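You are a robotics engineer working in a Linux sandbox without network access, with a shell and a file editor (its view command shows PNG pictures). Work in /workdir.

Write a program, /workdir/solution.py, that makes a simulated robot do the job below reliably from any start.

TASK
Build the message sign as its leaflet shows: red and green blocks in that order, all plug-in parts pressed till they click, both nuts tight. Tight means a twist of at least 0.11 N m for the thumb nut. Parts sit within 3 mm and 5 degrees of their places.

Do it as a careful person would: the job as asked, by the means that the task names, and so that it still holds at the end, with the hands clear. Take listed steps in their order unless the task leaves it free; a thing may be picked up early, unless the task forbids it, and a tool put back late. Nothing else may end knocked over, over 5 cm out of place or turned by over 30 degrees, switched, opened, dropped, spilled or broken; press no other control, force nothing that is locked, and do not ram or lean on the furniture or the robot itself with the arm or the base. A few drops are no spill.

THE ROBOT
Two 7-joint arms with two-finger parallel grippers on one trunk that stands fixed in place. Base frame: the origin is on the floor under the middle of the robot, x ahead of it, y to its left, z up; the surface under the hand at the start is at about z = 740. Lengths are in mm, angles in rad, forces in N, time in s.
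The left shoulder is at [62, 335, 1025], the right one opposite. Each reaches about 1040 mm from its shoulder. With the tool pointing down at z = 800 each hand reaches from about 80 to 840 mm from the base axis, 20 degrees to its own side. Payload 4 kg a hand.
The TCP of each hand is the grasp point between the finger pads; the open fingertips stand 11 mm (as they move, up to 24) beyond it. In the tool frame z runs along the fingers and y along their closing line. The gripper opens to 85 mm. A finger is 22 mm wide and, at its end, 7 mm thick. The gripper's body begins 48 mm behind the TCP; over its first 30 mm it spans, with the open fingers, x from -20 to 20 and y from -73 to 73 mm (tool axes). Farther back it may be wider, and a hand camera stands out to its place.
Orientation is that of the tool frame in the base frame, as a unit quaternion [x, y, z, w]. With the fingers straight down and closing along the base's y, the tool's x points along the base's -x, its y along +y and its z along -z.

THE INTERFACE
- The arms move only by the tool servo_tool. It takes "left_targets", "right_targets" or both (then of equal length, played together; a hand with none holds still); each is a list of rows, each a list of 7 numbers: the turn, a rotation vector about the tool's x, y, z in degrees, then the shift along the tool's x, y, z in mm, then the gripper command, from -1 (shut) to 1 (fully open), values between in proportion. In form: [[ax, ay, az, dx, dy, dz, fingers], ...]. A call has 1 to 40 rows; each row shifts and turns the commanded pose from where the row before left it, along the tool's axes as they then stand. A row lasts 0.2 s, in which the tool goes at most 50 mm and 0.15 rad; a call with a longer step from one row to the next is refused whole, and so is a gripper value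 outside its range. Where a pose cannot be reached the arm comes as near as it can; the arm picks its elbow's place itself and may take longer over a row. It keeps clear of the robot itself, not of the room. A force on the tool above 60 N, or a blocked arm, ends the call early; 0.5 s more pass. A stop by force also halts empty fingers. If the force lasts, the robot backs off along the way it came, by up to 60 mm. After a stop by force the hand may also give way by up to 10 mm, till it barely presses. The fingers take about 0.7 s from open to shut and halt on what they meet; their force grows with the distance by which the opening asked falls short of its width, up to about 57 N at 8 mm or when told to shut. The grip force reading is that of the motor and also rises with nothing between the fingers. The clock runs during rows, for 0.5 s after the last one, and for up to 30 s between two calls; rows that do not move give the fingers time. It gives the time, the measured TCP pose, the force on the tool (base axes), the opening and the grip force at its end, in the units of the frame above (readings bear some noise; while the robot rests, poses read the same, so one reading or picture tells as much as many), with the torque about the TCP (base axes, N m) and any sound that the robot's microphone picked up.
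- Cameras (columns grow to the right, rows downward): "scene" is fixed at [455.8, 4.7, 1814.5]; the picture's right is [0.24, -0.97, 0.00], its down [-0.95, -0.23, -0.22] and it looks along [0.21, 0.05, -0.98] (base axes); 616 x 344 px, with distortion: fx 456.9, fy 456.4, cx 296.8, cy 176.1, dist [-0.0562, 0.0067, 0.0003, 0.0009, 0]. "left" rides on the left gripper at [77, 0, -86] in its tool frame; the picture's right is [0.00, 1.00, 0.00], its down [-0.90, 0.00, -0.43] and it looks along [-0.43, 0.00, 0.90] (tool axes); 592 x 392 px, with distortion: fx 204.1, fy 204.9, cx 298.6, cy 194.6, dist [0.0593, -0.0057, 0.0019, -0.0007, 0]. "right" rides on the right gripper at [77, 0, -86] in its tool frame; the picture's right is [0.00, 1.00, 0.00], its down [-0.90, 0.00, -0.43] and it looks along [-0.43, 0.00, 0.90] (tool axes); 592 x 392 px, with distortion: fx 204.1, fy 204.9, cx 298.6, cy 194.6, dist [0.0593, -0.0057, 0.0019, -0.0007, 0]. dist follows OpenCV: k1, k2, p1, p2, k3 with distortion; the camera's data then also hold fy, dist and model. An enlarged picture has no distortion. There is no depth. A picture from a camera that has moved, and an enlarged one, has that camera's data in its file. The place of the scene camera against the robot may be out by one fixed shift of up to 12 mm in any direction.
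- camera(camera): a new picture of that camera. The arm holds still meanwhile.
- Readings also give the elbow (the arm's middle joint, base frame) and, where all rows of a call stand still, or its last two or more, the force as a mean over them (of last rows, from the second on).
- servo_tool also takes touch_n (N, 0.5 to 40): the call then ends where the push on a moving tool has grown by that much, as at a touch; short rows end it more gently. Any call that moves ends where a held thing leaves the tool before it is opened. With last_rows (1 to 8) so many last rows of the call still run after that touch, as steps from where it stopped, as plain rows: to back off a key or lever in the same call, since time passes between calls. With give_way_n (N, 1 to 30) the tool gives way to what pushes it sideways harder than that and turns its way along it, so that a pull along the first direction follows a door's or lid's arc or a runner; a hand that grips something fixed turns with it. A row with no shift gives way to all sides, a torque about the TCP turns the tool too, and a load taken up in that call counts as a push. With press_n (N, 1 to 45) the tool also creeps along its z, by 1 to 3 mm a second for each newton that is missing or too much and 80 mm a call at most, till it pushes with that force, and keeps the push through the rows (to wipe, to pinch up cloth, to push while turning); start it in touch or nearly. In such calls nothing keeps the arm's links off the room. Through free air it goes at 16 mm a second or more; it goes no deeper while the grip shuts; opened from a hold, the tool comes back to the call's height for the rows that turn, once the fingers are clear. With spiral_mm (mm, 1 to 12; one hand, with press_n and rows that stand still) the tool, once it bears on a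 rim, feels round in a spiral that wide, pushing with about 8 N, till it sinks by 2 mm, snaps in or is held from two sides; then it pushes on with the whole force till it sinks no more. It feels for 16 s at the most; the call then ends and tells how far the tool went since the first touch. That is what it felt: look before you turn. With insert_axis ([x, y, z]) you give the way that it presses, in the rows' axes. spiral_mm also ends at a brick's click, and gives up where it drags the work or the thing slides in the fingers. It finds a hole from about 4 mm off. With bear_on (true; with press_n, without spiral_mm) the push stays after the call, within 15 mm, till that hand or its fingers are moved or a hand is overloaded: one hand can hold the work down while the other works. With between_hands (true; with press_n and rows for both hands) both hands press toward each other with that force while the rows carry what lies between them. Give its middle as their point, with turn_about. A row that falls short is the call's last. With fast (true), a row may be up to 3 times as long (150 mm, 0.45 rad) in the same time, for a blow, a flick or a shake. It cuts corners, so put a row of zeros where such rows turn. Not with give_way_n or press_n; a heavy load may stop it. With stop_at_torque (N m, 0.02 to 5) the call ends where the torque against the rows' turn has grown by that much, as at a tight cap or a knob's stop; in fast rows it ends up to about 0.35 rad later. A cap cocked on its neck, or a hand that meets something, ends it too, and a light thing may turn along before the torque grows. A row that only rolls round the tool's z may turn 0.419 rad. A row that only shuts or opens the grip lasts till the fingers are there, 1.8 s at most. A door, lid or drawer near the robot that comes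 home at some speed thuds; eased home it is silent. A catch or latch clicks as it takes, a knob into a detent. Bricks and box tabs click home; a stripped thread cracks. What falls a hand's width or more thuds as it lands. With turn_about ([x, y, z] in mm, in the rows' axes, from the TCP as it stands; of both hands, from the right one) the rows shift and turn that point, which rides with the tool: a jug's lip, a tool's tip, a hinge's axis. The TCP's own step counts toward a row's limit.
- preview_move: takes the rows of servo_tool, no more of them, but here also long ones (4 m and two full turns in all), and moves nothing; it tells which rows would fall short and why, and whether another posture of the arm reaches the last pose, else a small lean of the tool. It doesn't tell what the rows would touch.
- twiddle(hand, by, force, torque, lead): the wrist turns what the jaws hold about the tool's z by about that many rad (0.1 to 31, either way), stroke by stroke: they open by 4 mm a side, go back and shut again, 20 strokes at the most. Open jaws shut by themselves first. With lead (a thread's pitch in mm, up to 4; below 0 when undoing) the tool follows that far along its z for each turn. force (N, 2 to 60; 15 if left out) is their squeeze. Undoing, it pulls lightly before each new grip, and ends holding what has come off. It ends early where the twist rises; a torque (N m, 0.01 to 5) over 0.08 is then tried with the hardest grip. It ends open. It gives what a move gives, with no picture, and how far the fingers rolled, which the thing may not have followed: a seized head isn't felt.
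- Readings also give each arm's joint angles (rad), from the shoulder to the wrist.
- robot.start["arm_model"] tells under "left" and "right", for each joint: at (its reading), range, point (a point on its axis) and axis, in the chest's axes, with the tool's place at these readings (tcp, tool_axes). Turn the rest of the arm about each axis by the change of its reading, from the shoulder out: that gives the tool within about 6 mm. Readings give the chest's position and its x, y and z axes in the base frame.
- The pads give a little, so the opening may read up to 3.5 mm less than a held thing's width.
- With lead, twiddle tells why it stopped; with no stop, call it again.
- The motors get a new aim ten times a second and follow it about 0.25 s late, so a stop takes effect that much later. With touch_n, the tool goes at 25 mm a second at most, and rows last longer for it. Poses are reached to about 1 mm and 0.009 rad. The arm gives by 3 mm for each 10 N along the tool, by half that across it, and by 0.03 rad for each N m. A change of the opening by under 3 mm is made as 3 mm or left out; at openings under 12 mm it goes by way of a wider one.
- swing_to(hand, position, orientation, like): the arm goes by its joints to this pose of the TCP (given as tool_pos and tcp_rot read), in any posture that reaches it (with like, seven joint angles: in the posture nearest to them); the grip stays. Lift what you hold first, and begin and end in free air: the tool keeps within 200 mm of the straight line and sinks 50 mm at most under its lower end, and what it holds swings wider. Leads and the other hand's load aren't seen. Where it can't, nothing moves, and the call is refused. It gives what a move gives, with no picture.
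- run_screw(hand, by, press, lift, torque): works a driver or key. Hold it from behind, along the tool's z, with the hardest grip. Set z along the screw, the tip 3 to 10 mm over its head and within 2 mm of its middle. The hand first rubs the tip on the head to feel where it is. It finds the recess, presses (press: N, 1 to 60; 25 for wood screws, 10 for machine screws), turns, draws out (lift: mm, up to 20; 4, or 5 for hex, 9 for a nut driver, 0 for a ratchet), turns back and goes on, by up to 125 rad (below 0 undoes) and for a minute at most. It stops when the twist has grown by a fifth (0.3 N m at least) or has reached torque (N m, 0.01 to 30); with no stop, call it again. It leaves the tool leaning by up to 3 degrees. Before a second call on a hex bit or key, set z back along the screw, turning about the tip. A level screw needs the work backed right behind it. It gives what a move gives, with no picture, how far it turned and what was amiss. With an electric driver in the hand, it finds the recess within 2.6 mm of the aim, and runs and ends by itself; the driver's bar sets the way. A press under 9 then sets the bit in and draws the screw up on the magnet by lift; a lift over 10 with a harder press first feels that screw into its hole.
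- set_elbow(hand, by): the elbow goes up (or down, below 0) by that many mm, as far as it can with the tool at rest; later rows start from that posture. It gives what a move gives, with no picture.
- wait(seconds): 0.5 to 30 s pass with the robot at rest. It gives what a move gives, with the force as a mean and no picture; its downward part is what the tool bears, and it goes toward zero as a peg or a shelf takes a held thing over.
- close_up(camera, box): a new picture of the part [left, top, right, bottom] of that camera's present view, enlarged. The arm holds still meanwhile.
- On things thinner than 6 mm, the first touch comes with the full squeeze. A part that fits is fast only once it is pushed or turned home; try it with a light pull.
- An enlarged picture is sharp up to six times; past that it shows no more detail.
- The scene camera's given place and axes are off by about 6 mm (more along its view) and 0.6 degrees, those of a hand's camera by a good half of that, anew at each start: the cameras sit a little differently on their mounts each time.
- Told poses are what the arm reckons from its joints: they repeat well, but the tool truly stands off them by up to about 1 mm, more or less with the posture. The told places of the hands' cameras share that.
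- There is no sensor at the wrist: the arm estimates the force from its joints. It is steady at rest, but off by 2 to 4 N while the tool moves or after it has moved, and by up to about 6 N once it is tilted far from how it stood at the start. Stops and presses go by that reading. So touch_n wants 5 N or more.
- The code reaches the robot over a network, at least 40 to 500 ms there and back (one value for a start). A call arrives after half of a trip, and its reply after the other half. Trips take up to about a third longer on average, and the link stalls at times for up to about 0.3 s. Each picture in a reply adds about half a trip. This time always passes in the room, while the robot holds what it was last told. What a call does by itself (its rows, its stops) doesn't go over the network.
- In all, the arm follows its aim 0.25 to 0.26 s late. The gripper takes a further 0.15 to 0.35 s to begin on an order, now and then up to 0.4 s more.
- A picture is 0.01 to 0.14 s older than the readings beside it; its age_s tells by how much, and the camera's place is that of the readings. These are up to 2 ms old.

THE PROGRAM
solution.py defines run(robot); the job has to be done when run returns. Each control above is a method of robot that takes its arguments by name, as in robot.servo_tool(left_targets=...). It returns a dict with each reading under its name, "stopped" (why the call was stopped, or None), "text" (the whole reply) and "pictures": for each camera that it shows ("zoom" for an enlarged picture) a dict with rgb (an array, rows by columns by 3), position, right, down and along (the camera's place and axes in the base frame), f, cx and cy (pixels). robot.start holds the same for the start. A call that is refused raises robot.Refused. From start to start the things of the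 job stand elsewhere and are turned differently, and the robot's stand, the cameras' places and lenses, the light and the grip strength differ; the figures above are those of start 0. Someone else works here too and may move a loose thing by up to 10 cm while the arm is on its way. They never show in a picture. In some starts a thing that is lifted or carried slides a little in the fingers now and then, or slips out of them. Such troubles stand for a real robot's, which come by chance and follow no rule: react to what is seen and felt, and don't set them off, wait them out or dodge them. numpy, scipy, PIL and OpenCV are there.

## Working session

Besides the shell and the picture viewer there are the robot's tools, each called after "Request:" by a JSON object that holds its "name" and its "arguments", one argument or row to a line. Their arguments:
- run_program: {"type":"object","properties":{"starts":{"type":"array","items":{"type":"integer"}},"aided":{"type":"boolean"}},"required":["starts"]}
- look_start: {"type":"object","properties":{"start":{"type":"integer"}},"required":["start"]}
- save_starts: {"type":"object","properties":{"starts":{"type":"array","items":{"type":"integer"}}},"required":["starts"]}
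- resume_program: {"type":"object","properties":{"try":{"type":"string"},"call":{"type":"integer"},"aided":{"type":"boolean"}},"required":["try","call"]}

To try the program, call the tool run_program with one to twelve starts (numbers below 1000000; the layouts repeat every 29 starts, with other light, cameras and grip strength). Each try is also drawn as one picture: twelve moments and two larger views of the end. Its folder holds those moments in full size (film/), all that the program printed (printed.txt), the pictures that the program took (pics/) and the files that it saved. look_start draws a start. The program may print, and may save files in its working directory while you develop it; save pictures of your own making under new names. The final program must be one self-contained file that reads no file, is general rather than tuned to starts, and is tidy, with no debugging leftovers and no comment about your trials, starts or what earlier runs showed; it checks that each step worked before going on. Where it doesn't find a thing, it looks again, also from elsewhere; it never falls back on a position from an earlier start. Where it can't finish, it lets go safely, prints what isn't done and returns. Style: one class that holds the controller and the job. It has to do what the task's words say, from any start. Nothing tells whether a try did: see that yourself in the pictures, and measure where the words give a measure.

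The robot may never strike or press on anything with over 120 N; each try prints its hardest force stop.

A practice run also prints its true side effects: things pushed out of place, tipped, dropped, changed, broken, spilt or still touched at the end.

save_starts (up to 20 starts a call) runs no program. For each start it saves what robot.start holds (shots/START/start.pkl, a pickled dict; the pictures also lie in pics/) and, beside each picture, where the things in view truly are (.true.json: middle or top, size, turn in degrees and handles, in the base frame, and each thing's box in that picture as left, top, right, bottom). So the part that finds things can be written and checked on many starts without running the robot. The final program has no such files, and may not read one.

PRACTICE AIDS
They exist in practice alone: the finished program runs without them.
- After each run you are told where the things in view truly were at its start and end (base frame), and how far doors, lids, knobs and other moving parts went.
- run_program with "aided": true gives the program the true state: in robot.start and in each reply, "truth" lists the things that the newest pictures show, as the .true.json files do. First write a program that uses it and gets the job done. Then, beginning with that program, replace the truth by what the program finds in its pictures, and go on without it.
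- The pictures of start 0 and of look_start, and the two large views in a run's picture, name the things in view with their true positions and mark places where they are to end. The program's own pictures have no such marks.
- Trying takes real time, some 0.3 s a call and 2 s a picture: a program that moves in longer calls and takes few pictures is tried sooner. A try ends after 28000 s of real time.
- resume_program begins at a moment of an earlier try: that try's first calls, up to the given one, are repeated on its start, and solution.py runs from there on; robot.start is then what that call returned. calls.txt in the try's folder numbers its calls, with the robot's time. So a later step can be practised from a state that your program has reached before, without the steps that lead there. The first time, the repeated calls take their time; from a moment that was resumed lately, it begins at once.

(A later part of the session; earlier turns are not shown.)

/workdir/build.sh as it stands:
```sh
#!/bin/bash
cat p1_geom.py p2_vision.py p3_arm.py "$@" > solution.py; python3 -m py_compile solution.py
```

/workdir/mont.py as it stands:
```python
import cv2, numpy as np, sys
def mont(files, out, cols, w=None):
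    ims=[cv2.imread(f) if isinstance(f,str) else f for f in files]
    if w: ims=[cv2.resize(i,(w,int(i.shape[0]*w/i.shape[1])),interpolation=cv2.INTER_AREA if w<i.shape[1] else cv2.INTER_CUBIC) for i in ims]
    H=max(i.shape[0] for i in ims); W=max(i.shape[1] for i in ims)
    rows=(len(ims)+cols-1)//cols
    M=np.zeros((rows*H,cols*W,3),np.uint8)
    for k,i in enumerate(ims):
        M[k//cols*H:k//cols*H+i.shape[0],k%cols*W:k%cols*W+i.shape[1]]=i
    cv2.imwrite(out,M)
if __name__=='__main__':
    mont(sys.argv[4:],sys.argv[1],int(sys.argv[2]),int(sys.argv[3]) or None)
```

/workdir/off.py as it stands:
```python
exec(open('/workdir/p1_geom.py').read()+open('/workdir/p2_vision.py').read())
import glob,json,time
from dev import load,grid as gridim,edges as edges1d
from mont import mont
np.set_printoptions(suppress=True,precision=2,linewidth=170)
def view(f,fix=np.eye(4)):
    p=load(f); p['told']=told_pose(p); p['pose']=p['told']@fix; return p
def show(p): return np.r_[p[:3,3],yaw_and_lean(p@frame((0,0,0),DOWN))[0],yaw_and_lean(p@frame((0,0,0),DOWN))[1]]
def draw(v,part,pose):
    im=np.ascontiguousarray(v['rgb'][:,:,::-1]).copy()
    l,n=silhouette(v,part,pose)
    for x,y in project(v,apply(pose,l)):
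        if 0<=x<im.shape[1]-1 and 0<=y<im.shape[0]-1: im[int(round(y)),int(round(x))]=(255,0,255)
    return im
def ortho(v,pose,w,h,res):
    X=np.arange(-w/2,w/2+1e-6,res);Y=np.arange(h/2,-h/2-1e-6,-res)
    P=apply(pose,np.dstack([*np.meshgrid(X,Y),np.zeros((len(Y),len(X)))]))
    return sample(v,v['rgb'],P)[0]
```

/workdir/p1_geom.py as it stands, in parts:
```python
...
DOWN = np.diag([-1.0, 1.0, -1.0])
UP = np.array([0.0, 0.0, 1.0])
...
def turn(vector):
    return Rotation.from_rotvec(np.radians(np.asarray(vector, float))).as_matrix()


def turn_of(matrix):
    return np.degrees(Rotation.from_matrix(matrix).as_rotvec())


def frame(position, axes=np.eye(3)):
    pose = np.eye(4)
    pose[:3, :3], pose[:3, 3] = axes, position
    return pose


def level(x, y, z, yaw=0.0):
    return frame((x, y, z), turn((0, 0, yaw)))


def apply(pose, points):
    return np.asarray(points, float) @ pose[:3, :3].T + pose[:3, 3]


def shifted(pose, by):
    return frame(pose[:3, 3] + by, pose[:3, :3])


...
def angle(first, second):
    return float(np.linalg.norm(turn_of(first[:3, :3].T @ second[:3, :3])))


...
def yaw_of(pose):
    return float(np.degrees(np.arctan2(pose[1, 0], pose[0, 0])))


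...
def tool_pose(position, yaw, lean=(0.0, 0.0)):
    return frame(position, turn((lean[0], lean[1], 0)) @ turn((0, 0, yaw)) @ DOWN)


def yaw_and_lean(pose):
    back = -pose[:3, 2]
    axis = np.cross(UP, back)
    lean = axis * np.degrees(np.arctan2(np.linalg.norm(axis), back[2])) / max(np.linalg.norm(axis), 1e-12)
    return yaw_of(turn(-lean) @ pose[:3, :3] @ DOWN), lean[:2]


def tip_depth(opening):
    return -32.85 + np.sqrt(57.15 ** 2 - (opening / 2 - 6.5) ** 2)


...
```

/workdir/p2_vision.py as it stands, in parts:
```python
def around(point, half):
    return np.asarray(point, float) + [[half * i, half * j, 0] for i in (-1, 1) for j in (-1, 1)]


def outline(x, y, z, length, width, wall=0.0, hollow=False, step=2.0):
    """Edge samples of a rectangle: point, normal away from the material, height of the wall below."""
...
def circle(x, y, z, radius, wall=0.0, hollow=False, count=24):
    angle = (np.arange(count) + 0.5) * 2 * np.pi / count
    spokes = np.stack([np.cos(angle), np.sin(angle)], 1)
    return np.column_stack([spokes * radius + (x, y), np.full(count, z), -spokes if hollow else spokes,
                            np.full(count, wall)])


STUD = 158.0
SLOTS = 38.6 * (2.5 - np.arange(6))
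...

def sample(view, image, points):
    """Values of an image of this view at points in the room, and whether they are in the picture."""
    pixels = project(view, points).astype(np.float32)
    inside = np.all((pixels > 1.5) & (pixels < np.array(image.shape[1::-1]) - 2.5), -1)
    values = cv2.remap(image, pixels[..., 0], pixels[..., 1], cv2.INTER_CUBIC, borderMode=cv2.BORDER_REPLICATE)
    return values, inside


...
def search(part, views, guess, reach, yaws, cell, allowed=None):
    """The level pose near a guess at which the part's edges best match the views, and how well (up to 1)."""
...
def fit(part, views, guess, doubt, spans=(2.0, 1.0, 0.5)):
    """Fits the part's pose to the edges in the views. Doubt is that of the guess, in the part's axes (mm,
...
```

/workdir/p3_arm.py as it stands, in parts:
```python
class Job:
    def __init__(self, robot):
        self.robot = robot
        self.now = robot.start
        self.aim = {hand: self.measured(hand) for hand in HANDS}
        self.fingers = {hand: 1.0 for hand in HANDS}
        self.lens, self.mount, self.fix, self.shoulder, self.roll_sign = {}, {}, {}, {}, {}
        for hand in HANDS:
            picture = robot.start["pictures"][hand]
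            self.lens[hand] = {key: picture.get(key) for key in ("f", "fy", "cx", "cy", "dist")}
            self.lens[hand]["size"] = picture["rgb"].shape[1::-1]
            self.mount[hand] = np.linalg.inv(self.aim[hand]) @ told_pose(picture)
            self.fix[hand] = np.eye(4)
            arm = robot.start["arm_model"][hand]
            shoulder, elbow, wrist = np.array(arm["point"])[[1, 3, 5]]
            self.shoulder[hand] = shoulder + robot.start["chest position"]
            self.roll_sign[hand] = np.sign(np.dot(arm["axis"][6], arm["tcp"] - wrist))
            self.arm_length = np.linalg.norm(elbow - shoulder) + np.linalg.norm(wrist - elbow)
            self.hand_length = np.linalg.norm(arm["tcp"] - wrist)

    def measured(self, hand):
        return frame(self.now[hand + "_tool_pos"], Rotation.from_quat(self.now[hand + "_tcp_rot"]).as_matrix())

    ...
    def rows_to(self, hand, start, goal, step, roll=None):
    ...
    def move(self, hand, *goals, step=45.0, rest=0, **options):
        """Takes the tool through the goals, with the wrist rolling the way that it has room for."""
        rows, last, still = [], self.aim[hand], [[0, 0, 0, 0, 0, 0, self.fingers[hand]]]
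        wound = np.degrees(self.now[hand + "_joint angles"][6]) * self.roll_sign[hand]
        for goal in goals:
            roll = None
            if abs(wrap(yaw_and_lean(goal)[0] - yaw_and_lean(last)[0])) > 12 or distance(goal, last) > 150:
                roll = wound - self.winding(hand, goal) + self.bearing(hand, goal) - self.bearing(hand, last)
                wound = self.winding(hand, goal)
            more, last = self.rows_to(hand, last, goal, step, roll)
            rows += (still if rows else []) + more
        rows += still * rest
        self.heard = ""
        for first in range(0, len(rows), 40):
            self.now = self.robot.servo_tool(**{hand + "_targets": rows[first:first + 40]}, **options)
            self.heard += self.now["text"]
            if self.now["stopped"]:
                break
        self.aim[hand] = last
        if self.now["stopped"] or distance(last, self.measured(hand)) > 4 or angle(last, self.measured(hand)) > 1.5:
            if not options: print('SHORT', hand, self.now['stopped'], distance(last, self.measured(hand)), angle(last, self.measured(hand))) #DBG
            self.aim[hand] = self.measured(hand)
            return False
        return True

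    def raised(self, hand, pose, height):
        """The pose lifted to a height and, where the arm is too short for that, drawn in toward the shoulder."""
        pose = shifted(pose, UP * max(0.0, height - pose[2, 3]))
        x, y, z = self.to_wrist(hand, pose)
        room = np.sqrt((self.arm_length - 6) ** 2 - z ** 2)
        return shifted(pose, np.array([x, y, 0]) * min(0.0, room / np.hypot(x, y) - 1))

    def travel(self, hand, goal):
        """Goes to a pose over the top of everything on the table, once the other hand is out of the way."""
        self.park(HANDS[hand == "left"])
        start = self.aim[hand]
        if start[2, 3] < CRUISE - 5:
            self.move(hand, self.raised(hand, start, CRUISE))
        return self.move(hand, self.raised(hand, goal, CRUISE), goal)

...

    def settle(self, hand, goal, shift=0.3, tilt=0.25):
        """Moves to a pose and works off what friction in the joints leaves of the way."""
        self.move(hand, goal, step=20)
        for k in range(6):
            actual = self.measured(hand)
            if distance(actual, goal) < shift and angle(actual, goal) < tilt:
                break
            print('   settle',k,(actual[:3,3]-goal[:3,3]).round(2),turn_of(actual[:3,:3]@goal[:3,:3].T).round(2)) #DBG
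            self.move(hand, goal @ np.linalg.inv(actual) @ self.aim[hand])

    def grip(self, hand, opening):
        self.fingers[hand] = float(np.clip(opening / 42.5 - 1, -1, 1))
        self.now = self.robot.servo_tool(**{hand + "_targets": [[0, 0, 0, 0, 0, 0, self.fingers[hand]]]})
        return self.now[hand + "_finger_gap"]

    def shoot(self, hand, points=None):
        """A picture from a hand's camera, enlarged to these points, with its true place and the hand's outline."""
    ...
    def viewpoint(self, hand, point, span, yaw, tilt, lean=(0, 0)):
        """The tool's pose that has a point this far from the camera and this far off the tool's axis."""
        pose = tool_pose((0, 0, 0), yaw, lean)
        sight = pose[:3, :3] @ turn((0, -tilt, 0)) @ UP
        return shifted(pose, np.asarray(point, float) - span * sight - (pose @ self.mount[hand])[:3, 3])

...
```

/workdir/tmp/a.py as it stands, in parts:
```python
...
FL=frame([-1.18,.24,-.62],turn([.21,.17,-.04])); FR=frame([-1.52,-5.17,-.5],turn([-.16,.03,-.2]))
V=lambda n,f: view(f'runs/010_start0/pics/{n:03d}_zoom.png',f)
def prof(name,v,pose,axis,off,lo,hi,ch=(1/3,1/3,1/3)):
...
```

```bash
cd /workdir; python3 - <<'E'
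s=open('p2_vision.py').read()
a=s.index('STUD = 158.0'); b=s.index('def sample(')
s=s[:a]+'''STUD, STUD_TOP = 158.0, 48.0
SLOTS = 38.6 * (2.5 - np.arange(6))
END_SLOT = 132.0
DOTS = np.vstack([circle(4.673 * (i - 3.5), 4.673 * (j - 3.5), 14, 1.93, count=8)
                  for i in range(8) for j in range(8)])


def stud_holes(z, wall):
    return [circle(side * STUD, 0, z, 2.95, wall, hollow=True) for side in (-1, 1)]


# A part's frame has its origin in the middle of its underside, and the jaws close along its y.
# width: between the jaws; tips: height of the fingertips on it; seat: height of its underside in the sign;
# period: the turn after which it looks the same; channel: a mix of colours in which it stands out.
PARTS = {
    "plate": dict(size=(344, 58, 6), width=58, tips=1.3, seat=0, period=180, channel=(0, -0.6, 1),
                  edges=outline(0, 0, 6, 344, 58)),
    "board": dict(size=(332, 44, 8), width=44, tips=-2.5, seat=10, period=360, channel=(1, 0, 0), edges=np.vstack(
        [outline(0, 0, 8, 286, 36, step=3), circle(END_SLOT, 0, 6.9, 3.2, hollow=True)]
        + [outline(x, y, 6.9, 20.4, 2.9, hollow=True, step=3) for x in SLOTS for y in (-12.9, 12.9)]
        + [outline(-END_SLOT, y, 6.9, 12.4, 2.9, hollow=True, step=3) for y in (-12.9, 12.9)])),
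    "surround": dict(size=(344, 58, 24), width=58, tips=6, seat=6, period=180, channel=(1, 0, -1), edges=np.vstack(
        [outline(0, 0, 24, 344, 58, 24), outline(0, 0, 24, 292, 50, 24, hollow=True), *stud_holes(24, 0)])),
    "window": dict(size=(344, 58, 3), width=58, tips=-3, seat=30, period=180, channel=(0, -1, 0), edges=np.vstack(
        [outline(0, 0, 3, 344, 58), *stud_holes(3, 0)])),
    "bezel": dict(size=(344, 58, 5), width=58, tips=-2.5, seat=33, period=180, channel=(0, -1, 0), edges=np.vstack(
        [outline(0, 0, 5, 344, 58, 5), outline(0, 0, 5, 234, 39.2, 5, hollow=True), *stud_holes(5, 5)])),
    "red": dict(size=(38, 38, 14), width=38, tips=3.5, seat=13, period=90, channel=(1, -1, 0), edges=DOTS),
    "green": dict(size=(38, 38, 14), width=38, tips=3.5, seat=13, period=90, channel=(-1, 1, 0), edges=DOTS),
    "card": dict(size=(20, 38, 14), width=21.6, tips=7.5, seat=13, period=180, channel=(-0.5, -0.5, 1),
                 edges=np.vstack([outline(0, 0, 6.6, 20, 38, 1.6, step=1),
                                  outline(0, 0, 14, 15.4, 21.6, 7.4, hollow=True, step=1)])),
    "buzzer": dict(size=(18, 18, 15), width=18, tips=6.5, seat=13, period=0, channel=(0, -1, 0), edges=np.vstack(
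        [circle(0, 0, 14.5, 8.95, 9.5, count=48), circle(0, 0, 15, 1.5, hollow=True, count=32)])),
    "nut": dict(size=(22, 22, 15), width=22, tips=4, seat=38, period=0, channel=(1, 0, -1),
                edges=circle(0, 0, 14.3, 10.6, 14, count=64)),
}


'''+s[b:]
open('p2_vision.py','w').write(s)
s=open('p3_arm.py').read()
a=s.index('    def settle('); b=s.index('    def grip(')
s=s[:a]+'''    def settle(self, hand, goal, shift=0.6, tilt=0.35):
        """Moves exactly to a pose. The joints stick on very short ways, so a miss is mended by a new approach."""
        self.move(hand, goal, step=20)
        for side in (1, -1, 1):
            actual = self.measured(hand)
            if np.linalg.norm(actual[:2, 3] - goal[:2, 3]) < shift and angle(actual, goal) < tilt:
                break
            print('   settle',(actual[:3,3]-goal[:3,3]).round(2),turn_of(actual[:3,:3]@goal[:3,:3].T).round(2)) #DBG
            self.move(hand, shifted(goal @ frame((0, 0, 0), turn((side, side, 2 * side))), (-6, 6 * side, 14)))
            self.move(hand, goal, step=20)

'''+s[b:]
s=s.replace('''        self.lens, self.mount''','''        self.heard = ""
        self.things, self.built, self.hold = [], [], {}
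        self.sign = None
        self.lens, self.mount''')
open('p3_arm.py','w').write(s)
s=open('p1_geom.py').read()
s=s.replace('''def apply(pose''','''def spin(yaw):
    return level(0, 0, 0, yaw)


def apply(pose''')
open('p1_geom.py','w').write(s)
E
cat >> p2_vision.py <<'E'
def is_long(kind):
    return PARTS[kind]["size"][0] > 100


def corners(kind, margin=0.0):
    length, width, height = PARTS[kind]["size"]
    return np.array([(i * (length / 2 + margin), j * (width / 2 + margin), z)
                     for i in (-1, 1) for j in (-1, 1) for z in (0, height)])


def body(kind, pose):
    """The box that a part fills."""
    half = np.array(PARTS[kind]["size"]) / 2
    return pose @ frame((0, 0, half[2])), half


def grasp_of(kind, lean=0.0):
    """The tool in a part's frame, with the camera on its +x side. A long part is held near enough to that end
    for the camera to see it."""
    part = PARTS[kind]
    axes = turn((0, lean, 0)) @ turn((0, 0, 180)) @ DOWN
    tips = np.array([66.0 * is_long(kind), 0, part["tips"] + 8 * abs(np.sin(np.radians(lean)))])
    return frame(tips - axes[:, 2] * tip_depth(part["width"]), axes)


def locate(kind, view, guess, reach, swing, part=None):
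    """A part that lies level within reach (mm) and swing (degrees) of a guess: its pose and how well it shows."""
    part = part or PARTS[kind]
    cell, pace = (1.0, 0.5) if is_long(kind) else (0.5, 3.0)
    yaws = yaw_of(guess) + pace * np.arange(-(swing // pace), swing // pace + 1) if part["period"] else [yaw_of(guess)]
    rough, score = search(part, [view], guess, (reach, reach), yaws, cell)
    pose, agree, _ = fit(part, [view], rough, (2, 2, 0.4, 0.1, 0.1, 2 if part["period"] else 0.01),
                         spans=(2 * cell, cell * 1.2, 0.5))
    print('  locate',kind,round(score,2),round(agree,2),pose[:3,3].round(1),round(yaw_of(pose),2)) #DBG
    return level(*pose[:2, 3], guess[2, 3], yaw_of(pose)), min(score, agree)


E
cat > ex8.py <<'E'
    def sign_model(self):
        kinds = [kind for kind, _ in self.built]
        top = next((kind for kind in ("bezel", "surround", "board") if kind in kinds), "plate")
        part = PARTS[top]
        edges = part["edges"]
        if top == "surround":
            edges = outline(0, 0, 24, 344, 58, 24)
        edges = edges + (0, 0, part["seat"], 0, 0, 0)
        part = dict(part, size=(*part["size"][:2], part["seat"] + part["size"][2]))
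        if top == "board":
            part["channel"] = (0.6, 0.4, 0)
            for kind, x in self.built:
                if kind in ("red", "green"):
                    edges = np.vstack([edges[np.abs(edges[:, 0] - x) > 19.3], DOTS[::7] + (x, 0, 13, 0, 0, 0)])
        return dict(part, edges=edges)

    def seat(self, kind, x):
        return self.sign @ frame((x, 0, PARTS[kind]["seat"]))

    def pick(self, hand, thing, grasp):
        kind, part = thing["kind"], PARTS[thing["kind"]]
        self.grip(hand, part["width"] + 14)
        self.travel(hand, self.raised(hand, thing["pose"] @ grasp @ frame((0, 0, -130 if is_long(kind) else -65)), 0))
        view = self.shoot(hand, apply(thing["pose"], corners(kind, 20)))
        thing["pose"], shows = locate(kind, view, thing["pose"], 12, 4)
        goal = thing["pose"] @ grasp
        self.move(hand, self.raised(hand, goal, goal[2, 3] + 22))
        self.move(hand, goal, step=5, touch_n=10)
        print('pick',kind,self.now['stopped'],self.grip(hand, 0))
        self.hold[hand] = np.linalg.inv(self.measured(hand)) @ thing["pose"]
        self.move(hand, self.raised(hand, goal, goal[2, 3] + 22), step=12)

    def sight(self, hand, kind, x):
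        held = self.measured(hand) @ self.hold[hand]
        view = self.shoot(hand, np.vstack([apply(held, corners(kind, 8)), apply(self.sign, corners("plate", 8) if is_long(kind) else around((x, 0, 18), 60))]))
        doubt = (2, 0.7, 1.5, 0.7, 2, 0.4) if is_long(kind) else (2, 0.7, 1.5, 1, 3, 1 if PARTS[kind]["period"] else 0.01)
        held, agree, left = fit(PARTS[kind], [view], view["tool"] @ self.hold[hand], doubt)
        ch=np.linalg.inv(view["tool"] @ self.hold[hand]) @ held
        print(' held',round(agree,2),ch[:3,3],turn_of(ch[:3,:3]),left)
        self.hold[hand] = np.linalg.inv(view["tool"]) @ held
        view["boxes"] += [body(kind, held)] + [body(k, self.seat(k, at) @ frame((0,0,-1))) for k, at in self.built if not is_long(k)]
        sign, agree, left = fit(self.sign_model(), [view], self.sign, (2, 2, 0.7, 0.1, 0.1, 0.3))
        print(' sign',round(agree,2),sign[:3,3],round(yaw_of(sign),2),left)
        self.sign = sign

    def check(self, hand, kind, x, yaw):
        self.grip(hand, 85)
        self.travel(hand, self.viewpoint(hand, self.seat(kind, x)[:3,3], 260 if is_long(kind) else 170, yaw, 25))
        view = self.shoot(hand, apply(self.seat(kind, x), corners(kind, 30)))
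        pose, agree, left = fit(PARTS[kind], [view], self.seat(kind, x), (2,2,2,2,2,2))
        ch=np.linalg.inv(self.seat(kind, x)) @ pose
        print(' CHECK',kind,round(agree,2),ch[:3,3],turn_of(ch[:3,:3]),left)

    def stack(self, hand, kind, turned):
        goal = lambda up: shifted(self.seat(kind, 0) @ spin(turned), UP * up) @ np.linalg.inv(self.hold[hand])
        over = STUD_TOP - PARTS[kind]["seat"]
        self.travel(hand, shifted(goal(over + 12), (-78, 0, 0)))
        self.sight(hand, kind, 0)
        self.move(hand, goal(over + 22))
        self.settle(hand, goal(over + 2))
        end = 1 - min(0, PARTS[kind]["tips"]) if kind in ("window", "bezel") else 1
        self.move(hand, goal(end), step=4, touch_n=7)
        print('stack',kind,self.now['stopped'],self.measured(hand)[2,3]-goal(end)[2,3],self.now[hand+'_ft_force'],self.now[hand+'_torque'])
        self.sight(hand, kind, 0)
        self.grip(hand, PARTS[kind]["width"] + 10)
        self.move(hand, goal(30))
        self.check(hand, kind, 0, 180)
        self.built.append((kind, 0))

    def plug(self, hand, kind, x, turned):
        goal = lambda up, dx=0: self.seat(kind, x + dx) @ frame((0,0,up)) @ spin(turned) @ np.linalg.inv(self.hold[hand])
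        self.travel(hand, goal(42) @ frame((-20, 0, 0)))
        self.sight(hand, kind, x)
        self.move(hand, goal(24, -0.5))
        self.settle(hand, goal(11, -0.5))
        self.move(hand, goal(-1), step=2, touch_n=6)
        st=lambda t: print('  ',t,self.now['stopped'],(np.linalg.inv(self.seat(kind,x)@spin(turned))@self.measured(hand)@self.hold[hand])[:3,3],self.now[hand+'_ft_force'],[l for l in self.heard.split('\n') if not l.startswith(('left','right','chest','clock'))])
        st('touch')
        for d in (-2,-4,-6,-8,-10,-12):
            self.aim[hand]=shifted(self.aim[hand],(0,0,0))
            rows,last=self.rows_to(hand,self.aim[hand],goal(d),2)
            self.now=self.robot.servo_tool(**{hand+'_targets':rows}); self.heard=self.now['text']; self.aim[hand]=last; st(d)
            if 'click' in self.heard: print(self.now.keys()); break
        self.move(hand, goal(0), step=4)
        self.grip(hand, PARTS[kind]["width"] + 8)
        self.move(hand, goal(30))
        self.check(hand, kind, x, yaw_and_lean(goal(0))[0])
        self.built.append((kind, x))

    def screw(self, hand, x, turned):
        goal = lambda up: self.seat("nut", x) @ frame((0,0,up)) @ spin(turned) @ np.linalg.inv(self.hold[hand])
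        self.travel(hand, goal(25) @ frame((-30, 0, 0)))
        self.sight(hand, "nut", x)
        self.move(hand, goal(30))
        self.settle(hand, goal(13))
        self.move(hand, goal(0), step=2, touch_n=6)
        st=lambda t: print('  ',t,self.now['stopped'],(np.linalg.inv(self.seat("nut",x))@self.measured(hand)@self.hold[hand])[:3,3],self.now[hand+'_ft_force'],self.now[hand+'_torque'],[l for l in self.now['text'].split('\n') if not l.startswith(('left','right','chest'))])
        st('touch'); self.shoot(hand)
        for k in range(3):
            self.now=self.robot.twiddle(hand=hand,by=31,lead=1.0,torque=0.18); st('tw'); self.shoot(hand)
            if 'twist' in self.now['text'] or 'tight' in self.now['text']: break
        self.aim[hand]=self.measured(hand); self.grip(hand,40)
        self.move(hand,shifted(self.aim[hand],(0,0,30)))
        self.check(hand,"nut",x,180)


def run(robot):
    np.set_printoptions(suppress=True,precision=2,linewidth=170)
    j=Job(robot)
    j.fix={'left':frame([-1.18,.24,-.62],turn([.21,.17,-.04])),'right':frame([-1.52,-5.17,-.5],turn([-.16,.03,-.2]))}
    j.sign=level(665,-13,740,97)
    T=lambda k,x,y,z,yaw: dict(kind=k,pose=level(x,y,z,yaw))
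    j.pick('left',T('board',503,236,754,88),grasp_of('board')); j.stack('left','board',0)
    j.pick('left',T('green',595,409,740,109),grasp_of('green')); j.plug('left','green',SLOTS[0],0)
    j.pick('left',T('red',600,216,740,65),grasp_of('red')); j.plug('left','red',SLOTS[1],0)
    j.pick('left',T('red',631,282,740,89),grasp_of('red')); j.plug('left','red',SLOTS[2],0)
    j.pick('right',T('green',603,-322,740,-35),grasp_of('green')); j.plug('right','green',SLOTS[3],180)
    j.pick('left',T('buzzer',548,-4,740,0),grasp_of('buzzer')); j.plug('left','buzzer',END_SLOT,0)
    j.pick('right',T('card',543,-418,740,74),grasp_of('card')); j.plug('right','card',-END_SLOT,180)
    j.pick('right',T('surround',488,-163,740,-90),grasp_of('surround')); j.stack('right','surround',180)
    j.pick('left',T('window',791,254,754,80),grasp_of('window')); j.stack('left','window',0)
    j.pick('right',T('bezel',784,-171,754,-90),grasp_of('bezel')); j.stack('right','bezel',180)
    j.travel('right',tool_pose((692,-428,850),180))
    v=j.shoot('right'); p,sh=locate('nut',v,level(730,-430,740,0),70,0)
    j.pick('right',dict(kind='nut',pose=p),grasp_of('nut')); j.screw('right',-STUD,270)
E
./build.sh ex8.py
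```

```text
(no output)
```

Request:
{"name": "run_program", "arguments": {
  "starts": [0],
  "aided": true
}}

```text
start 0: the program ran to its end; ended at 674 s after 306 calls; force stops 0; side effects: none; picture: runs/011_start0/film.png
truly, at the start (base frame, mm): sign back plate middle [665.0, -13.0, 764.0], turned -83.0 degrees; driver board middle [503.0, 236.0, 758.0], turned -92.0 degrees; sign surround middle [488.0, -163.0, 752.0], turned -90.0 degrees; sign window middle [791.0, 254.0, 755.0], turned -100.0 degrees; sign bezel middle [784.0, -171.0, 756.0], turned -90.0 degrees; green dot matrix block middle [595.0, 409.0, 747.0], turned 109.0 degrees; red dot matrix block middle [676.0, 381.0, 747.0], turned -37.0 degrees; red dot matrix block middle [570.0, -224.0, 747.0], turned -148.0 degrees; green dot matrix block middle [603.0, -322.0, 747.0], turned -35.0 degrees; red dot matrix block middle [600.0, 216.0, 747.0], turned -115.0 degrees; red dot matrix block middle [631.0, 282.0, 747.0], turned -91.0 degrees; controller card middle [543.0, -418.0, 747.0], turned 74.0 degrees; buzzer middle [548.0, -4.0, 748.0], turned 95.0 degrees; thumb nut middle [854.0, -69.0, 747.0], turned 180.0 degrees; thumb nut middle [692.0, -428.0, 747.0], turned -108.0 degrees; parts rest middle [503.0, 236.0, 747.0], turned -92.0 degrees
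truly, at the end (base frame, mm): sign back plate middle [666.0, -13.0, 764.0], turned -83.0 degrees; driver board middle [666.0, -13.0, 756.0], turned -83.0 degrees; sign surround middle [666.0, -13.0, 760.0], turned -83.0 degrees; sign window middle [802.0, 249.0, 755.0], turned -105.0 degrees; sign bezel middle [665.0, -8.0, 791.0], turned -83.0 degrees; green dot matrix block middle [505.0, 399.0, 747.0], turned 113.0 degrees; red dot matrix block middle [676.0, 381.0, 747.0], turned -37.0 degrees; red dot matrix block middle [570.0, -224.0, 747.0], turned -148.0 degrees; green dot matrix block middle [668.0, -32.0, 763.0], turned -83.0 degrees; red dot matrix block middle [660.0, 45.0, 763.0], turned -83.0 degrees; red dot matrix block middle [664.0, 6.0, 763.0], turned -83.0 degrees; buzzer middle [651.0, 118.0, 764.0], turned -163.0 degrees; thumb nut middle [854.0, -69.0, 747.0], turned 180.0 degrees; thumb nut middle [685.0, -167.0, 801.0], turned -89.0 degrees; buzzer holder middle [690.0, -270.0, 745.0], turned -90.0 degrees; parts rest middle [784.0, -171.0, 747.0], turned -90.0 degrees
ign 0.94 [665.96 -13.24 741.4 ] 96.62 [0.27 0.56 0.62 0.1  0.1  0.16]
stack window None 0.23030854767114306 [0.0, -1.4, -0.8] [0.25, -0.09, 0.06]
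 held 0.28 [0.46 0.03 0.13] [-0.01 -0.51  0.04] [0.84 0.64 1.45 0.7  1.44 0.33]
 sign 0.0 [665.96 -13.24 741.4 ] 96.62 [2.  2.  0.7 0.1 0.1 0.3]
SHORT left None 18.70723189932567 0.25582397759959297
 CHECK window 0.41 [ 0.09  0.7  -0.21] [ 0.08 -0.17 -0.03] [1.52 0.48 0.59 1.37 0.75 0.4 ]
  locate bezel 0.67 0.77 [ 785.3 -176.5  753.8] -90.03
pick bezel None 58.0
 held 0.49 [-0.06  0.29  0.59] [ 0.02 -0.1   0.05] [1.02 0.28 0.84 0.7  0.59 0.19]
 sign 1.0 [666.74 -13.67 741.19] 96.58 [0.5  0.3  0.47 0.1  0.1  0.1 ]
   settle [-1.04  0.51 -2.55] [-0.46  0.6   0.26]
   settle [-0.64  0.11 -1.75] [-0.21  0.53  0.01]
   settle [-0.54  0.01 -1.85] [-0.54  0.51  0.42]
stack bezel stopped in row 3 (right hand): the force on the tool changed by as much as was asked; the commanded pose now lies on the row's line, as far along as the tool got 10.754699790895984 [0.9, 1.0, 1.0] [-0.26, 0.07, -0.01]
 held 0.48 [ 0.08 -0.36 -0.17] [-0.02  0.26 -0.05] [0.64 0.19 0.63 0.7  0.33 0.1 ]
 sign 0.0 [666.74 -13.67 741.19] 96.58 [2.  2.  0.7 0.1 0.1 0.3]
SHORT right None 8.108847211351634 0.20740219154358142
 CHECK bezel 0.26 [0.81 0.02 0.02] [ 0.59 -1.05 -0.3 ] [0.88 0.67 1.41 1.24 0.58 0.3 ]
  locate nut 0.84 0.61 [ 693.  -427.4  740. ] -0.0
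  locate nut 0.85 0.75 [ 692.7 -427.7  739.9] 0.0
pick nut None 21.3
 held 0.96 [-1.62  0.85 -0.72] [-0.17  0.25  0.  ] [0.69 0.18 0.79 0.96 2.66 0.01]
 sign 0.27 [666.77 -12.71 740.96] 96.51 [0.4  0.53 0.57 0.1  0.1  0.21]
   settle [0.58 0.38 0.72] [-0.    0.11  0.03]
   touch stopped in row 4 (right hand): the force on the tool changed by as much as was asked; the commanded pose now lies on the row's line, as far along as the tool got [ 1.07  0.56 13.32] [0.0, 0.5, 1.3] [-0.21, 0.03, 0.09] ['clock: 468.5', "stopped in row 4 (right hand): the force on the tool changed by as much as was asked; the commanded pose now lies on the row's line, as far along as the tool got"]
   tw None [-0.45 -3.15 13.43] [0.9, -0.2, 1.4] [0.11, 0.14, 0.07] ['clock: 530.3', 'fingers rolled: 15.533', 'strokes: 6']
   tw None [ 0.15 -3.38 14.03] [0.5, 0.1, 0.5] [0.02, 0.09, 0.1] ['clock: 602.5', 'fingers rolled: 15.708', 'strokes: 6']
   tw None [ 1.37 -0.29 16.22] [0.3, -0.8, 1.0] [0.05, 0.08, 0.03] ['clock: 662.9', 'fingers rolled: 12.566', 'strokes: 5']
 CHECK nut 0.0 [ 0. -0.  0.] [ 0.  0. -0.] [2. 2. 2. 2. 2. 2.]
```

```bash
cd /workdir; sed -e 's/stopped in row [0-9]* ([a-z]* hand): the force on the tool changed by as much as was asked; the commanded pose now lies on the row.s line, as far along as the tool got/TOUCH/g' runs/011_start0/printed.txt | head -112 | cut -c1-170
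```

```text
  locate board 0.9 1.0 [502.4 236.3 754. ] 88.4
pick board None 44.0
 held 0.99 [-0.21  0.24 -0.46] [-0.04 -0.02  0.08] [0.25 0.18 0.55 0.66 0.5  0.11]
 sign 0.99 [666.24 -12.68 740.03] 96.84 [0.32 0.53 0.61 0.1  0.1  0.23]
stack board None 0.616719393353037 [-0.2, -0.5, -0.5] [0.17, 0.13, -0.1]
 held 0.99 [-0.04  0.1   0.03] [-0.06  0.08 -0.07] [0.24 0.18 0.47 0.64 0.47 0.11]
 sign 1.0 [665.51 -12.69 740.25] 96.67 [0.26 0.3  0.49 0.1  0.1  0.14]
SHORT left None 11.682901257090464 0.3882839670780994
 CHECK board 0.98 [-0.12 -0.75  1.02] [-0.02 -0.14 -0.07] [0.19 0.15 0.25 0.54 0.18 0.08]
  locate green 0.83 1.0 [595.2 409.  740. ] 109.01
pick green None 0.0
 held 0.04 [ 0.33 -0.01 -0.03] [-0.    0.22 -0.01] [1.43 0.53 1.45 0.97 2.84 0.98]
 sign 1.0 [666.42 -12.89 740.58] 96.62 [0.15 0.35 0.45 0.1  0.1  0.17]
   touch TOUCH [0.   0.52 3.25] [0.7, -0.2, 1.5] ["TOUCH"]
   -2 None [-0.5   0.17  3.15] [-2.7, -0.3, 7.2] []
   -4 None [-0.4   0.15  3.15] [-3.8, 0.2, 9.6] []
   -6 None [-0.47  0.16  3.05] [-5.1, 1.0, 12.8] []
   -8 None [-0.48  0.08  3.05] [-6.3, 1.4, 15.7] []
   -10 None [-0.48  0.08  3.05] [-7.6, 1.9, 18.9] []
   -12 None [-0.48  0.08  3.05] [-8.7, 2.3, 21.6] []
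 CHECK green 0.06 [ 0.73 -1.17  1.04] [-0.2   1.39 -0.2 ] [0.92 0.48 1.56 1.88 1.53 0.61]
  locate red 0.87 1.0 [600.  215.5 739.8] 64.6
pick red None 38.1
 held 1.0 [-0.11 -0.12 -0.01] [-0.28  0.23 -0.06] [0.21 0.06 0.22 0.23 0.23 0.12]
 sign 0.5 [665.79 -12.81 740.89] 96.71 [0.27 0.12 0.5  0.1  0.1  0.11]
   touch None [-0.26 -0.42  1.87] [-1.9, -0.4, 5.6] []
   -2 None [-0.38 -0.61  1.87] [-1.9, -0.5, 6.5] []
   -4 None [-0.38 -0.61  1.87] [-3.3, 0.4, 9.6] []
   -6 None [-0.38 -0.61  1.77] [-4.8, 0.8, 12.5] []
   -8 None [-0.46 -0.6   1.77] [-5.3, 0.3, 14.5] []
   -10 None [-0.39 -0.71  1.77] [-7.0, 2.2, 18.0] []
   -12 None [-0.42 -0.64  1.77] [-7.7, 1.5, 20.3] []
 CHECK red 1.0 [-0.29 -0.84  1.92] [ 0.07  0.15 -0.11] [0.15 0.06 0.21 0.24 0.24 0.09]
  locate red 0.86 1.0 [631.3 282.4 739.8] 88.75
pick red None 38.1
 held 1.0 [-0.22  0.1  -0.13] [-0.23  0.24 -0.17] [0.21 0.06 0.22 0.23 0.24 0.12]
 sign 0.99 [665.98 -13.3  740.95] 96.5 [0.14 0.09 0.4  0.1  0.1  0.1 ]
   settle [-0.3  -0.13  0.21] [-0.17 -0.17 -0.3 ]
   settle [-0.5  -0.43  0.21] [-0.18 -0.01  0.02]
   settle [0.2  0.17 0.31] [-0.27  0.23  0.02]
   touch None [ 0.06 -0.06  1.81] [-2.3, -0.3, 5.0] []
   -2 None [ 0.04 -0.16  1.81] [-2.9, -0.2, 6.3] []
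   -4 None [ 0.04 -0.16  1.71] [-4.3, 0.3, 9.2] []
   -6 None [ 0.   -0.2   1.71] [-5.2, 1.2, 11.5] []
   -8 None [ 0.   -0.2   1.61] [-6.5, 2.0, 14.5] []
   -10 None [ 0.   -0.2   1.61] [-7.1, 2.0, 15.8] []
   -12 None [ 0.   -0.2   1.61] [-8.2, 2.9, 18.7] []
 CHECK red 1.0 [-0.09 -0.53  1.86] [0.07 0.13 0.01] [0.15 0.06 0.21 0.25 0.24 0.09]
  locate green 0.81 1.0 [ 603.2 -321.8  740. ] -34.75
pick green None 38.1
 held 1.0 [-0.61  0.83  0.1 ] [-0.05  0.27  0.18] [0.24 0.06 0.23 0.23 0.24 0.13]
 sign 0.93 [666.64 -13.51 741.44] 96.54 [0.18 0.09 0.39 0.1  0.1  0.11]
   settle [ 1.43 -0.09  0.37] [-0.02 -0.12 -0.09]
   settle [ 1.83 -0.69  1.47] [ 0.14 -0.11 -0.26]
   settle [1.83 0.21 1.67] [ 0.07 -0.36  0.07]
   touch TOUCH [0.18 0.97 4.37] [1.1, -0.3, 1.4] ["TOUCH"]
   -2 None [0.22 1.03 4.27] [-1.8, -1.7, 9.7] []
   -4 None [0.22 1.03 4.27] [-2.7, -2.2, 12.2] []
   -6 None [0.15 1.05 4.27] [-3.8, -2.7, 15.4] []
   -8 None [0.15 1.05 4.27] [-4.9, -3.4, 17.8] []
   -10 None [0.05 1.07 4.17] [-6.0, -3.9, 20.6] []
   -12 None [0.05 1.07 4.17] [-7.2, -4.6, 23.1] []
SHORT right None 4.320040867443748 0.16288240168726104
SHORT right None 5.0184543477797225 0.1514964941808407
 CHECK green 1.0 [ 0.25 -0.07  1.51] [-0.13 -0.14  0.7 ] [0.16 0.06 0.22 0.24 0.24 0.09]
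  locate buzzer 0.82 1.0 [548.3  -4.5 740.2] -0.0
pick buzzer None 17.9
 held 1.0 [0.35 1.04 0.55] [-0.12 -1.6  -0.  ] [0.56 0.2  0.64 0.81 1.09 0.01]
 sign 0.74 [666.05 -13.05 741.41] 96.57 [0.27 0.52 0.58 0.1  0.1  0.23]
   settle [ 2.17  1.17 -0.37] [-0.22  0.11  0.37]
   settle [ 2.67  2.17 -0.17] [-0.13 -0.13  0.28]
   settle [2.17 0.77 0.83] [-0.2  -0.21  0.37]
   touch TOUCH [ 0.57 -1.89  5.53] [0.0, 0.2, 0.9] ["TOUCH"]
   -2 None [ 0.5  -1.82  5.43] [-1.2, 1.6, 10.1] []
   -4 None [ 0.46 -1.78  5.44] [-3.9, 2.1, 13.9] []
   -6 None [ 0.46 -1.78  5.34] [-5.2, 2.5, 17.0] []
   -8 None [ 0.46 -1.78  5.34] [-6.7, 3.0, 20.0] []
   -10 None [ 0.43 -1.72  5.24] [-7.5, 3.8, 22.7] []
   -12 None [ 0.53 -1.73  5.24] [-8.9, 4.1, 25.5] []
SHORT left None 5.406868349924373 0.4037717257057458
SHORT left None 5.153499262566085 0.2770307212019283
 CHECK buzzer 1.0 [0.71 0.26 1.76] [ 0.09 -1.59 -0.  ] [0.32 0.13 0.56 0.59 0.68 2.  ]
  locate card 0.62 0.52 [ 543.1 -417.7  740.1] 74.41
pick card None 22.1
 held 0.26 [-0.76  0.    0.27] [ 0.04 -0.31  0.06] [0.99 0.7  1.36 0.91 2.89 0.76]
 sign 1.0 [666.65 -13.19 741.53] 96.62 [0.25 0.33 0.49 0.1  0.1  0.16]
   settle [-0.36  1.41  1.61] [ 0.04 -0.26  0.26]
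   settle [-0.46  1.91  1.41] [ 0.05 -0.42  0.26]
   settle [-0.36  1.61  1.11] [-0.14  0.06  0.1 ]
   touch TOUCH [-1.26 -0.57  4.81] [1.1, 0.4, 1.5] ["TOUCH"]
   -2 None [-1.12 -0.36  4.5 ] [-3.1, 0.7, 10.1] []
   -4 None [-0.97  0.02  3.51] [-3.7, 0.3, 12.3] []
   -6 None [-1.01  0.07  3.51] [-4.8, 0.1, 14.6] []
   -8 None [-0.91  0.06  3.31] [-6.1, -0.4, 17.1] []
   -10 None [-1.13 -0.12  0.21] [-5.1, -0.2, 15.6] ['heard: snap']
   -12 None [-1.13 -0.12  0.11] [-6.4, -0.5, 18.8] []
 CHECK card 0.68 [-1.41 -0.02  2.35] [ 0.06 -0.34  0.54] [0.23 0.06 0.4  0.74 0.45 0.34]
  locate surround 0.88 0.6 [ 488.6 -162.8  740.1] -89.83
pick surround None 58.0
 held 1.0 [-0.73  0.32  0.11] [-0.1   0.17  0.08] [0.22 0.12 0.45 0.38 0.26 0.07]
 sign 0.8 [666.58 -13.89 741.58] 96.61 [0.27 0.48 0.56 0.1  0.1  0.24]
   settle [-0.53  0.63 -0.23] [-0.34  0.25 -0.03]
stack surround None 0.5712521296570685 [-0.7, 2.0, 0.7] [0.15, 0.07, 0.04]
 held 0.89 [-0.09  0.05 -0.23] [-0.1  -0.08 -0.03] [0.24 0.18 0.54 0.42 0.28 0.09]
 sign 0.0 [666.58 -13.89 741.58] 96.61 [2.  2.  0.7 0.1 0.1 0.3]
 CHECK surround 0.72 [ 0.74  0.45 -0.16] [-0.31 -0.15 -0.02] [0.52 0.18 0.26 0.28 0.25 0.13]
  locate window 0.78 0.97 [790.3 253.8 753.9] 79.97
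pick window None 0.0
SHORT left stopped in row 2 (left hand): the held thing left the tool; the commanded pose is now the measured one 1.540029639553588 0.2477391147246573
 held 0.28 [ 0.    0.14 -0.23] [0.02 0.72 0.08] [2.   0.64 1.43 0.7  1.28 0.36]
 sign 0.94 [665.96 -13.24 741.4 ] 96.62 [0.27 0.56 0.62 0.1  0.1  0.16]
stack window None 0.23030854767114306 [0.0, -1.4, -0.8] [0.25, -0.09, 0.06]
```

View /workdir/runs/011_start0/film.png

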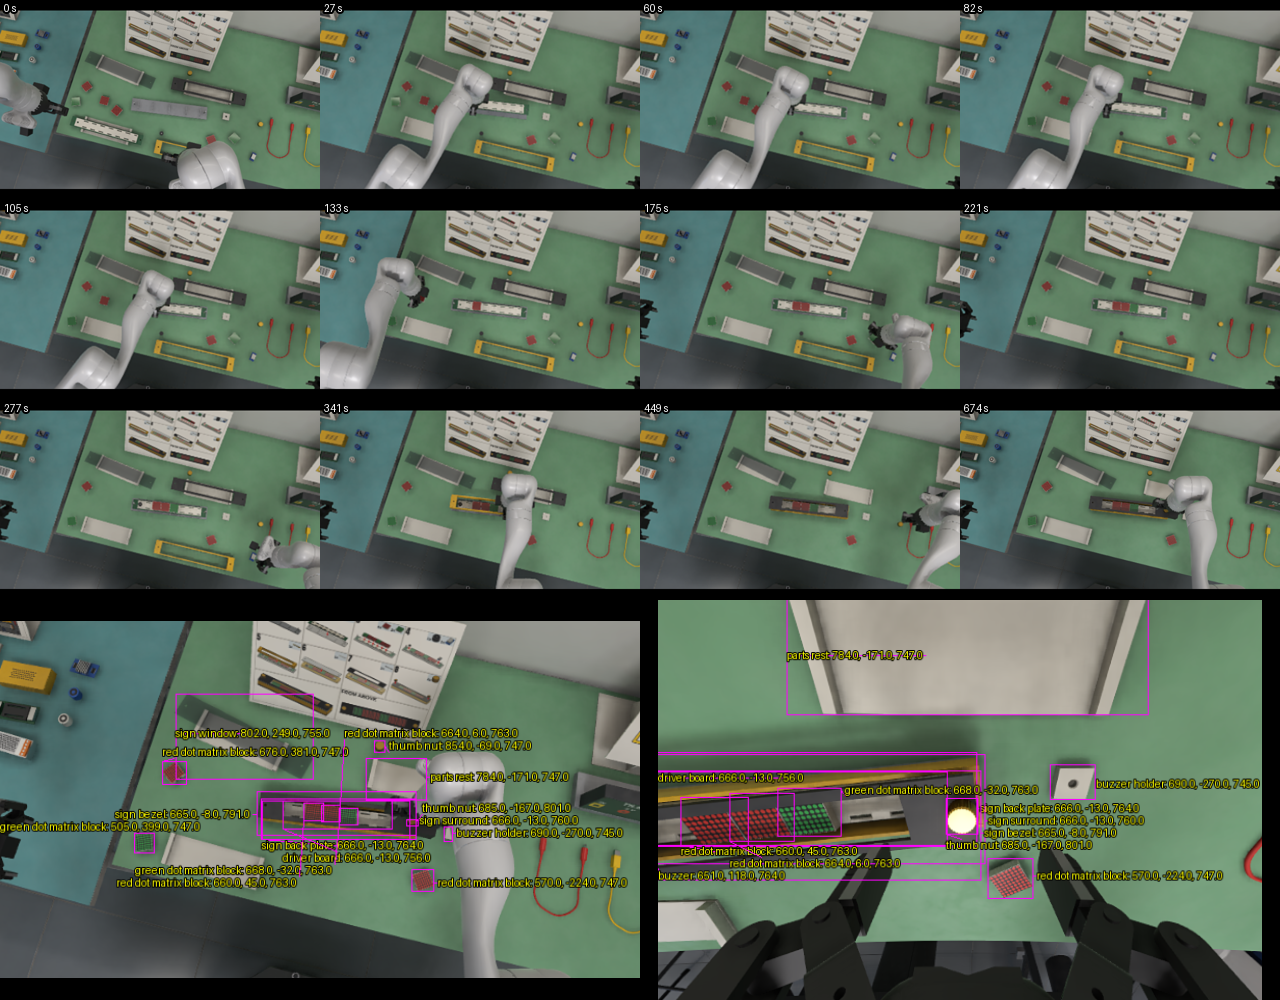

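```bash
cd /workdir; sed -n 1,24p runs/011_start0/calls.txt | cut -c1-150; F=(runs/011_start0/pics/*zoom.png); echo ${F[@]##*/} | sed 's/_zoom.png//g'; python3 mont.py tmp/m.png 4 330 ${F[1]} ${F[8]} ${F[17]} ${F[20]} ${F[21]} ${F[23]} ${F[26]} ${F[30]} ${F[31]} ${F[32]} ${F[35]} ${F[36]}
```

```text
1 1.3 s servo_tool
2 9.4 s servo_tool
3 13.1 s servo_tool
4 13.5 s close_up
5 16.0 s servo_tool
6 17.9 s servo_tool
7 20.1 s servo_tool
8 21.4 s servo_tool
9 22.4 s servo_tool
10 25.1 s servo_tool
11 25.5 s close_up
12 27.1 s servo_tool
13 28.3 s servo_tool
14 31.2 s servo_tool
15 31.6 s close_up
16 33.8 s servo_tool
17 34.9 s servo_tool
18 36.6 s servo_tool
19 37.7 s servo_tool
20 42.0 s servo_tool
21 42.4 s close_up
22 44.2 s servo_tool
23 48.8 s servo_tool
24 49.2 s close_up
005 014 019 027 031 040 060 065 073 093 097 106 131 136 145 169 174 182 206 211 218 242 247 254 261 267 272 279 284 290 295 302 313 319 321 325 332 338 341 344 347 352
```

View /workdir/tmp/m.png

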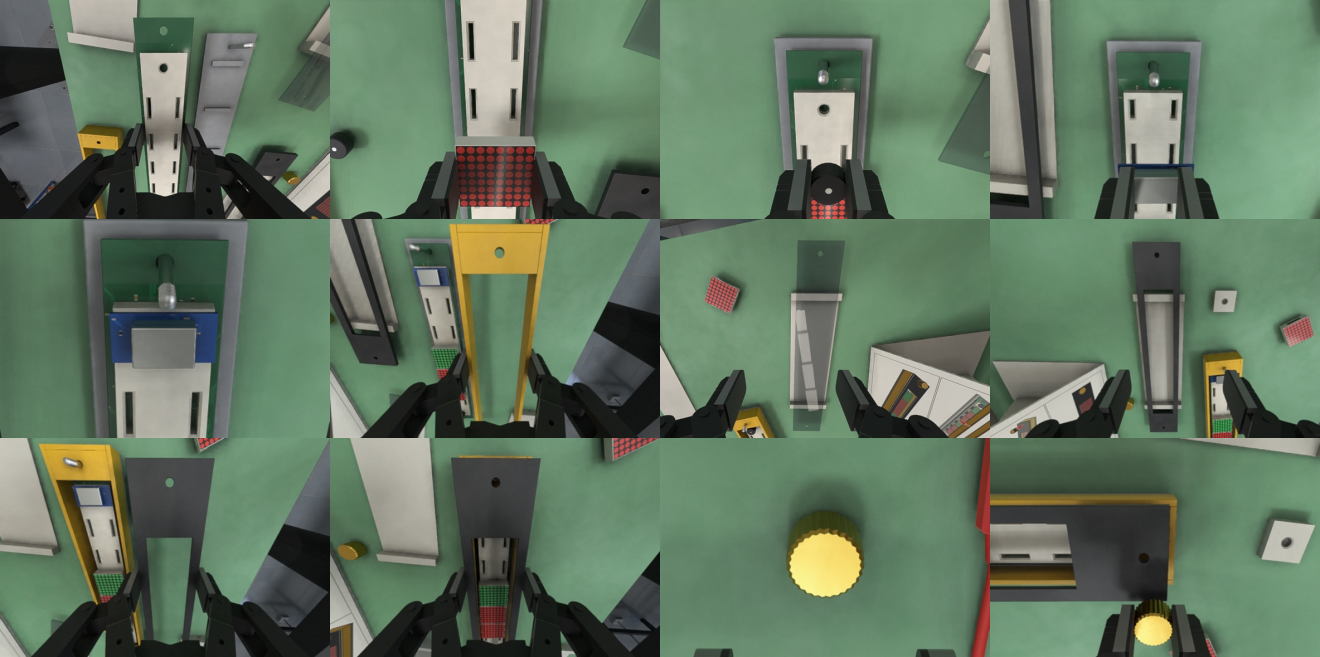

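```bash
cd /workdir; cat > tmp/a.py <<'E'
import sys; sys.path.insert(0,'/workdir')
exec(open('/workdir/off.py').read())
FL=frame([-1.18,.24,-.62],turn([.21,.17,-.04])); FR=frame([-1.52,-5.17,-.5],turn([-.16,.03,-.2]))
vs=[view(f'runs/005_start0/pics/{n:03d}_zoom.png',FL) for n in (30,34,37)]
for wall in (0,6):
    part=dict(PARTS['plate'],edges=outline(0,0,6,344,58,wall))
    p,a,l=fit(part,vs,level(665,-13,740,97),(2,2,3,.1,.1,1)); print(show(p),a,l)
def prof(name,v,pose,axis,off,lo,hi,ch=(1/3,1/3,1/3)):
    t=np.arange(lo,hi,0.05); P=np.zeros((5,len(t),3)); P[...,axis]=t; P[...,1-axis]=off+np.linspace(-.5,.5,5)[:,None]
    val,ins=sample(v,v['rgb'].astype(np.float32)@np.float32(ch),apply(pose,P)); val=gaussian_filter1d(val.mean(0),2)
    print(name,'axis',axis,'eye',apply(np.linalg.inv(pose),v['pose'][:3,3]).round(),edges1d(val*3,t,6))
for v in vs[:2]:
    prof('plate',v,level(665,-13,746,97),1,110,-42,42,(0,-.6,1))
v=view('runs/011_start0/pics/295_zoom.png',FR)
v2=view('runs/011_start0/pics/302_zoom.png',FR)
ims=[cv2.resize(ortho(v,level(784,-171,759,-90),380,90,0.5)[:,:,::-1],None,fx=1.5,fy=1.5)]
for ch in ((0,-1,0),(.5,-1.25,.5),(.25,-1,.25)):
    part=dict(PARTS['bezel'],channel=ch)
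    print(ch,locate('bezel',v,level(784,-171,754,-90),12,4,part)[1])
ims.append(np.hstack([vs[1]['rgb'][:,:,::-1],view('runs/011_start0/pics/242_zoom.png')['rgb'][:,:,::-1]]))
w=max(i.shape[1] for i in ims); cv2.imwrite('tmp/m.png',np.vstack([np.pad(i,((0,0),(0,w-i.shape[1]),(0,0))) for i in ims]))
E
python3 tmp/a.py
```

```text
[666.51 -12.77 739.53  96.74   0.     0.  ] 0.23414634146341465 [0.1  0.24 0.71 0.1  0.1  0.06]
[666.62 -12.5  740.49  96.73   0.09   0.02] 0.7664233576642335 [0.08 0.08 0.22 0.1  0.08 0.04]
plate axis 1 eye [145.  57. 186.] [(-30.84, 30), (27.23, -24), (28.06, -13)]
plate axis 1 eye [157. 173. 148.] [(-32.19, 7), (-31.79, 9), (26.4, -12), (31.1, -11)]
  locate bezel 0.67 0.77 [ 785.3 -176.5  753.8] -90.03
(0, -1, 0) 0.6685887575149536
  locate bezel 0.57 0.75 [ 785.3 -174.1  753.9] -90.03
(0.5, -1.25, 0.5) 0.5657771825790405
  locate bezel 0.62 0.77 [ 785.3 -176.5  753.9] -90.03
(0.25, -1, 0.25) 0.6162443161010742
```

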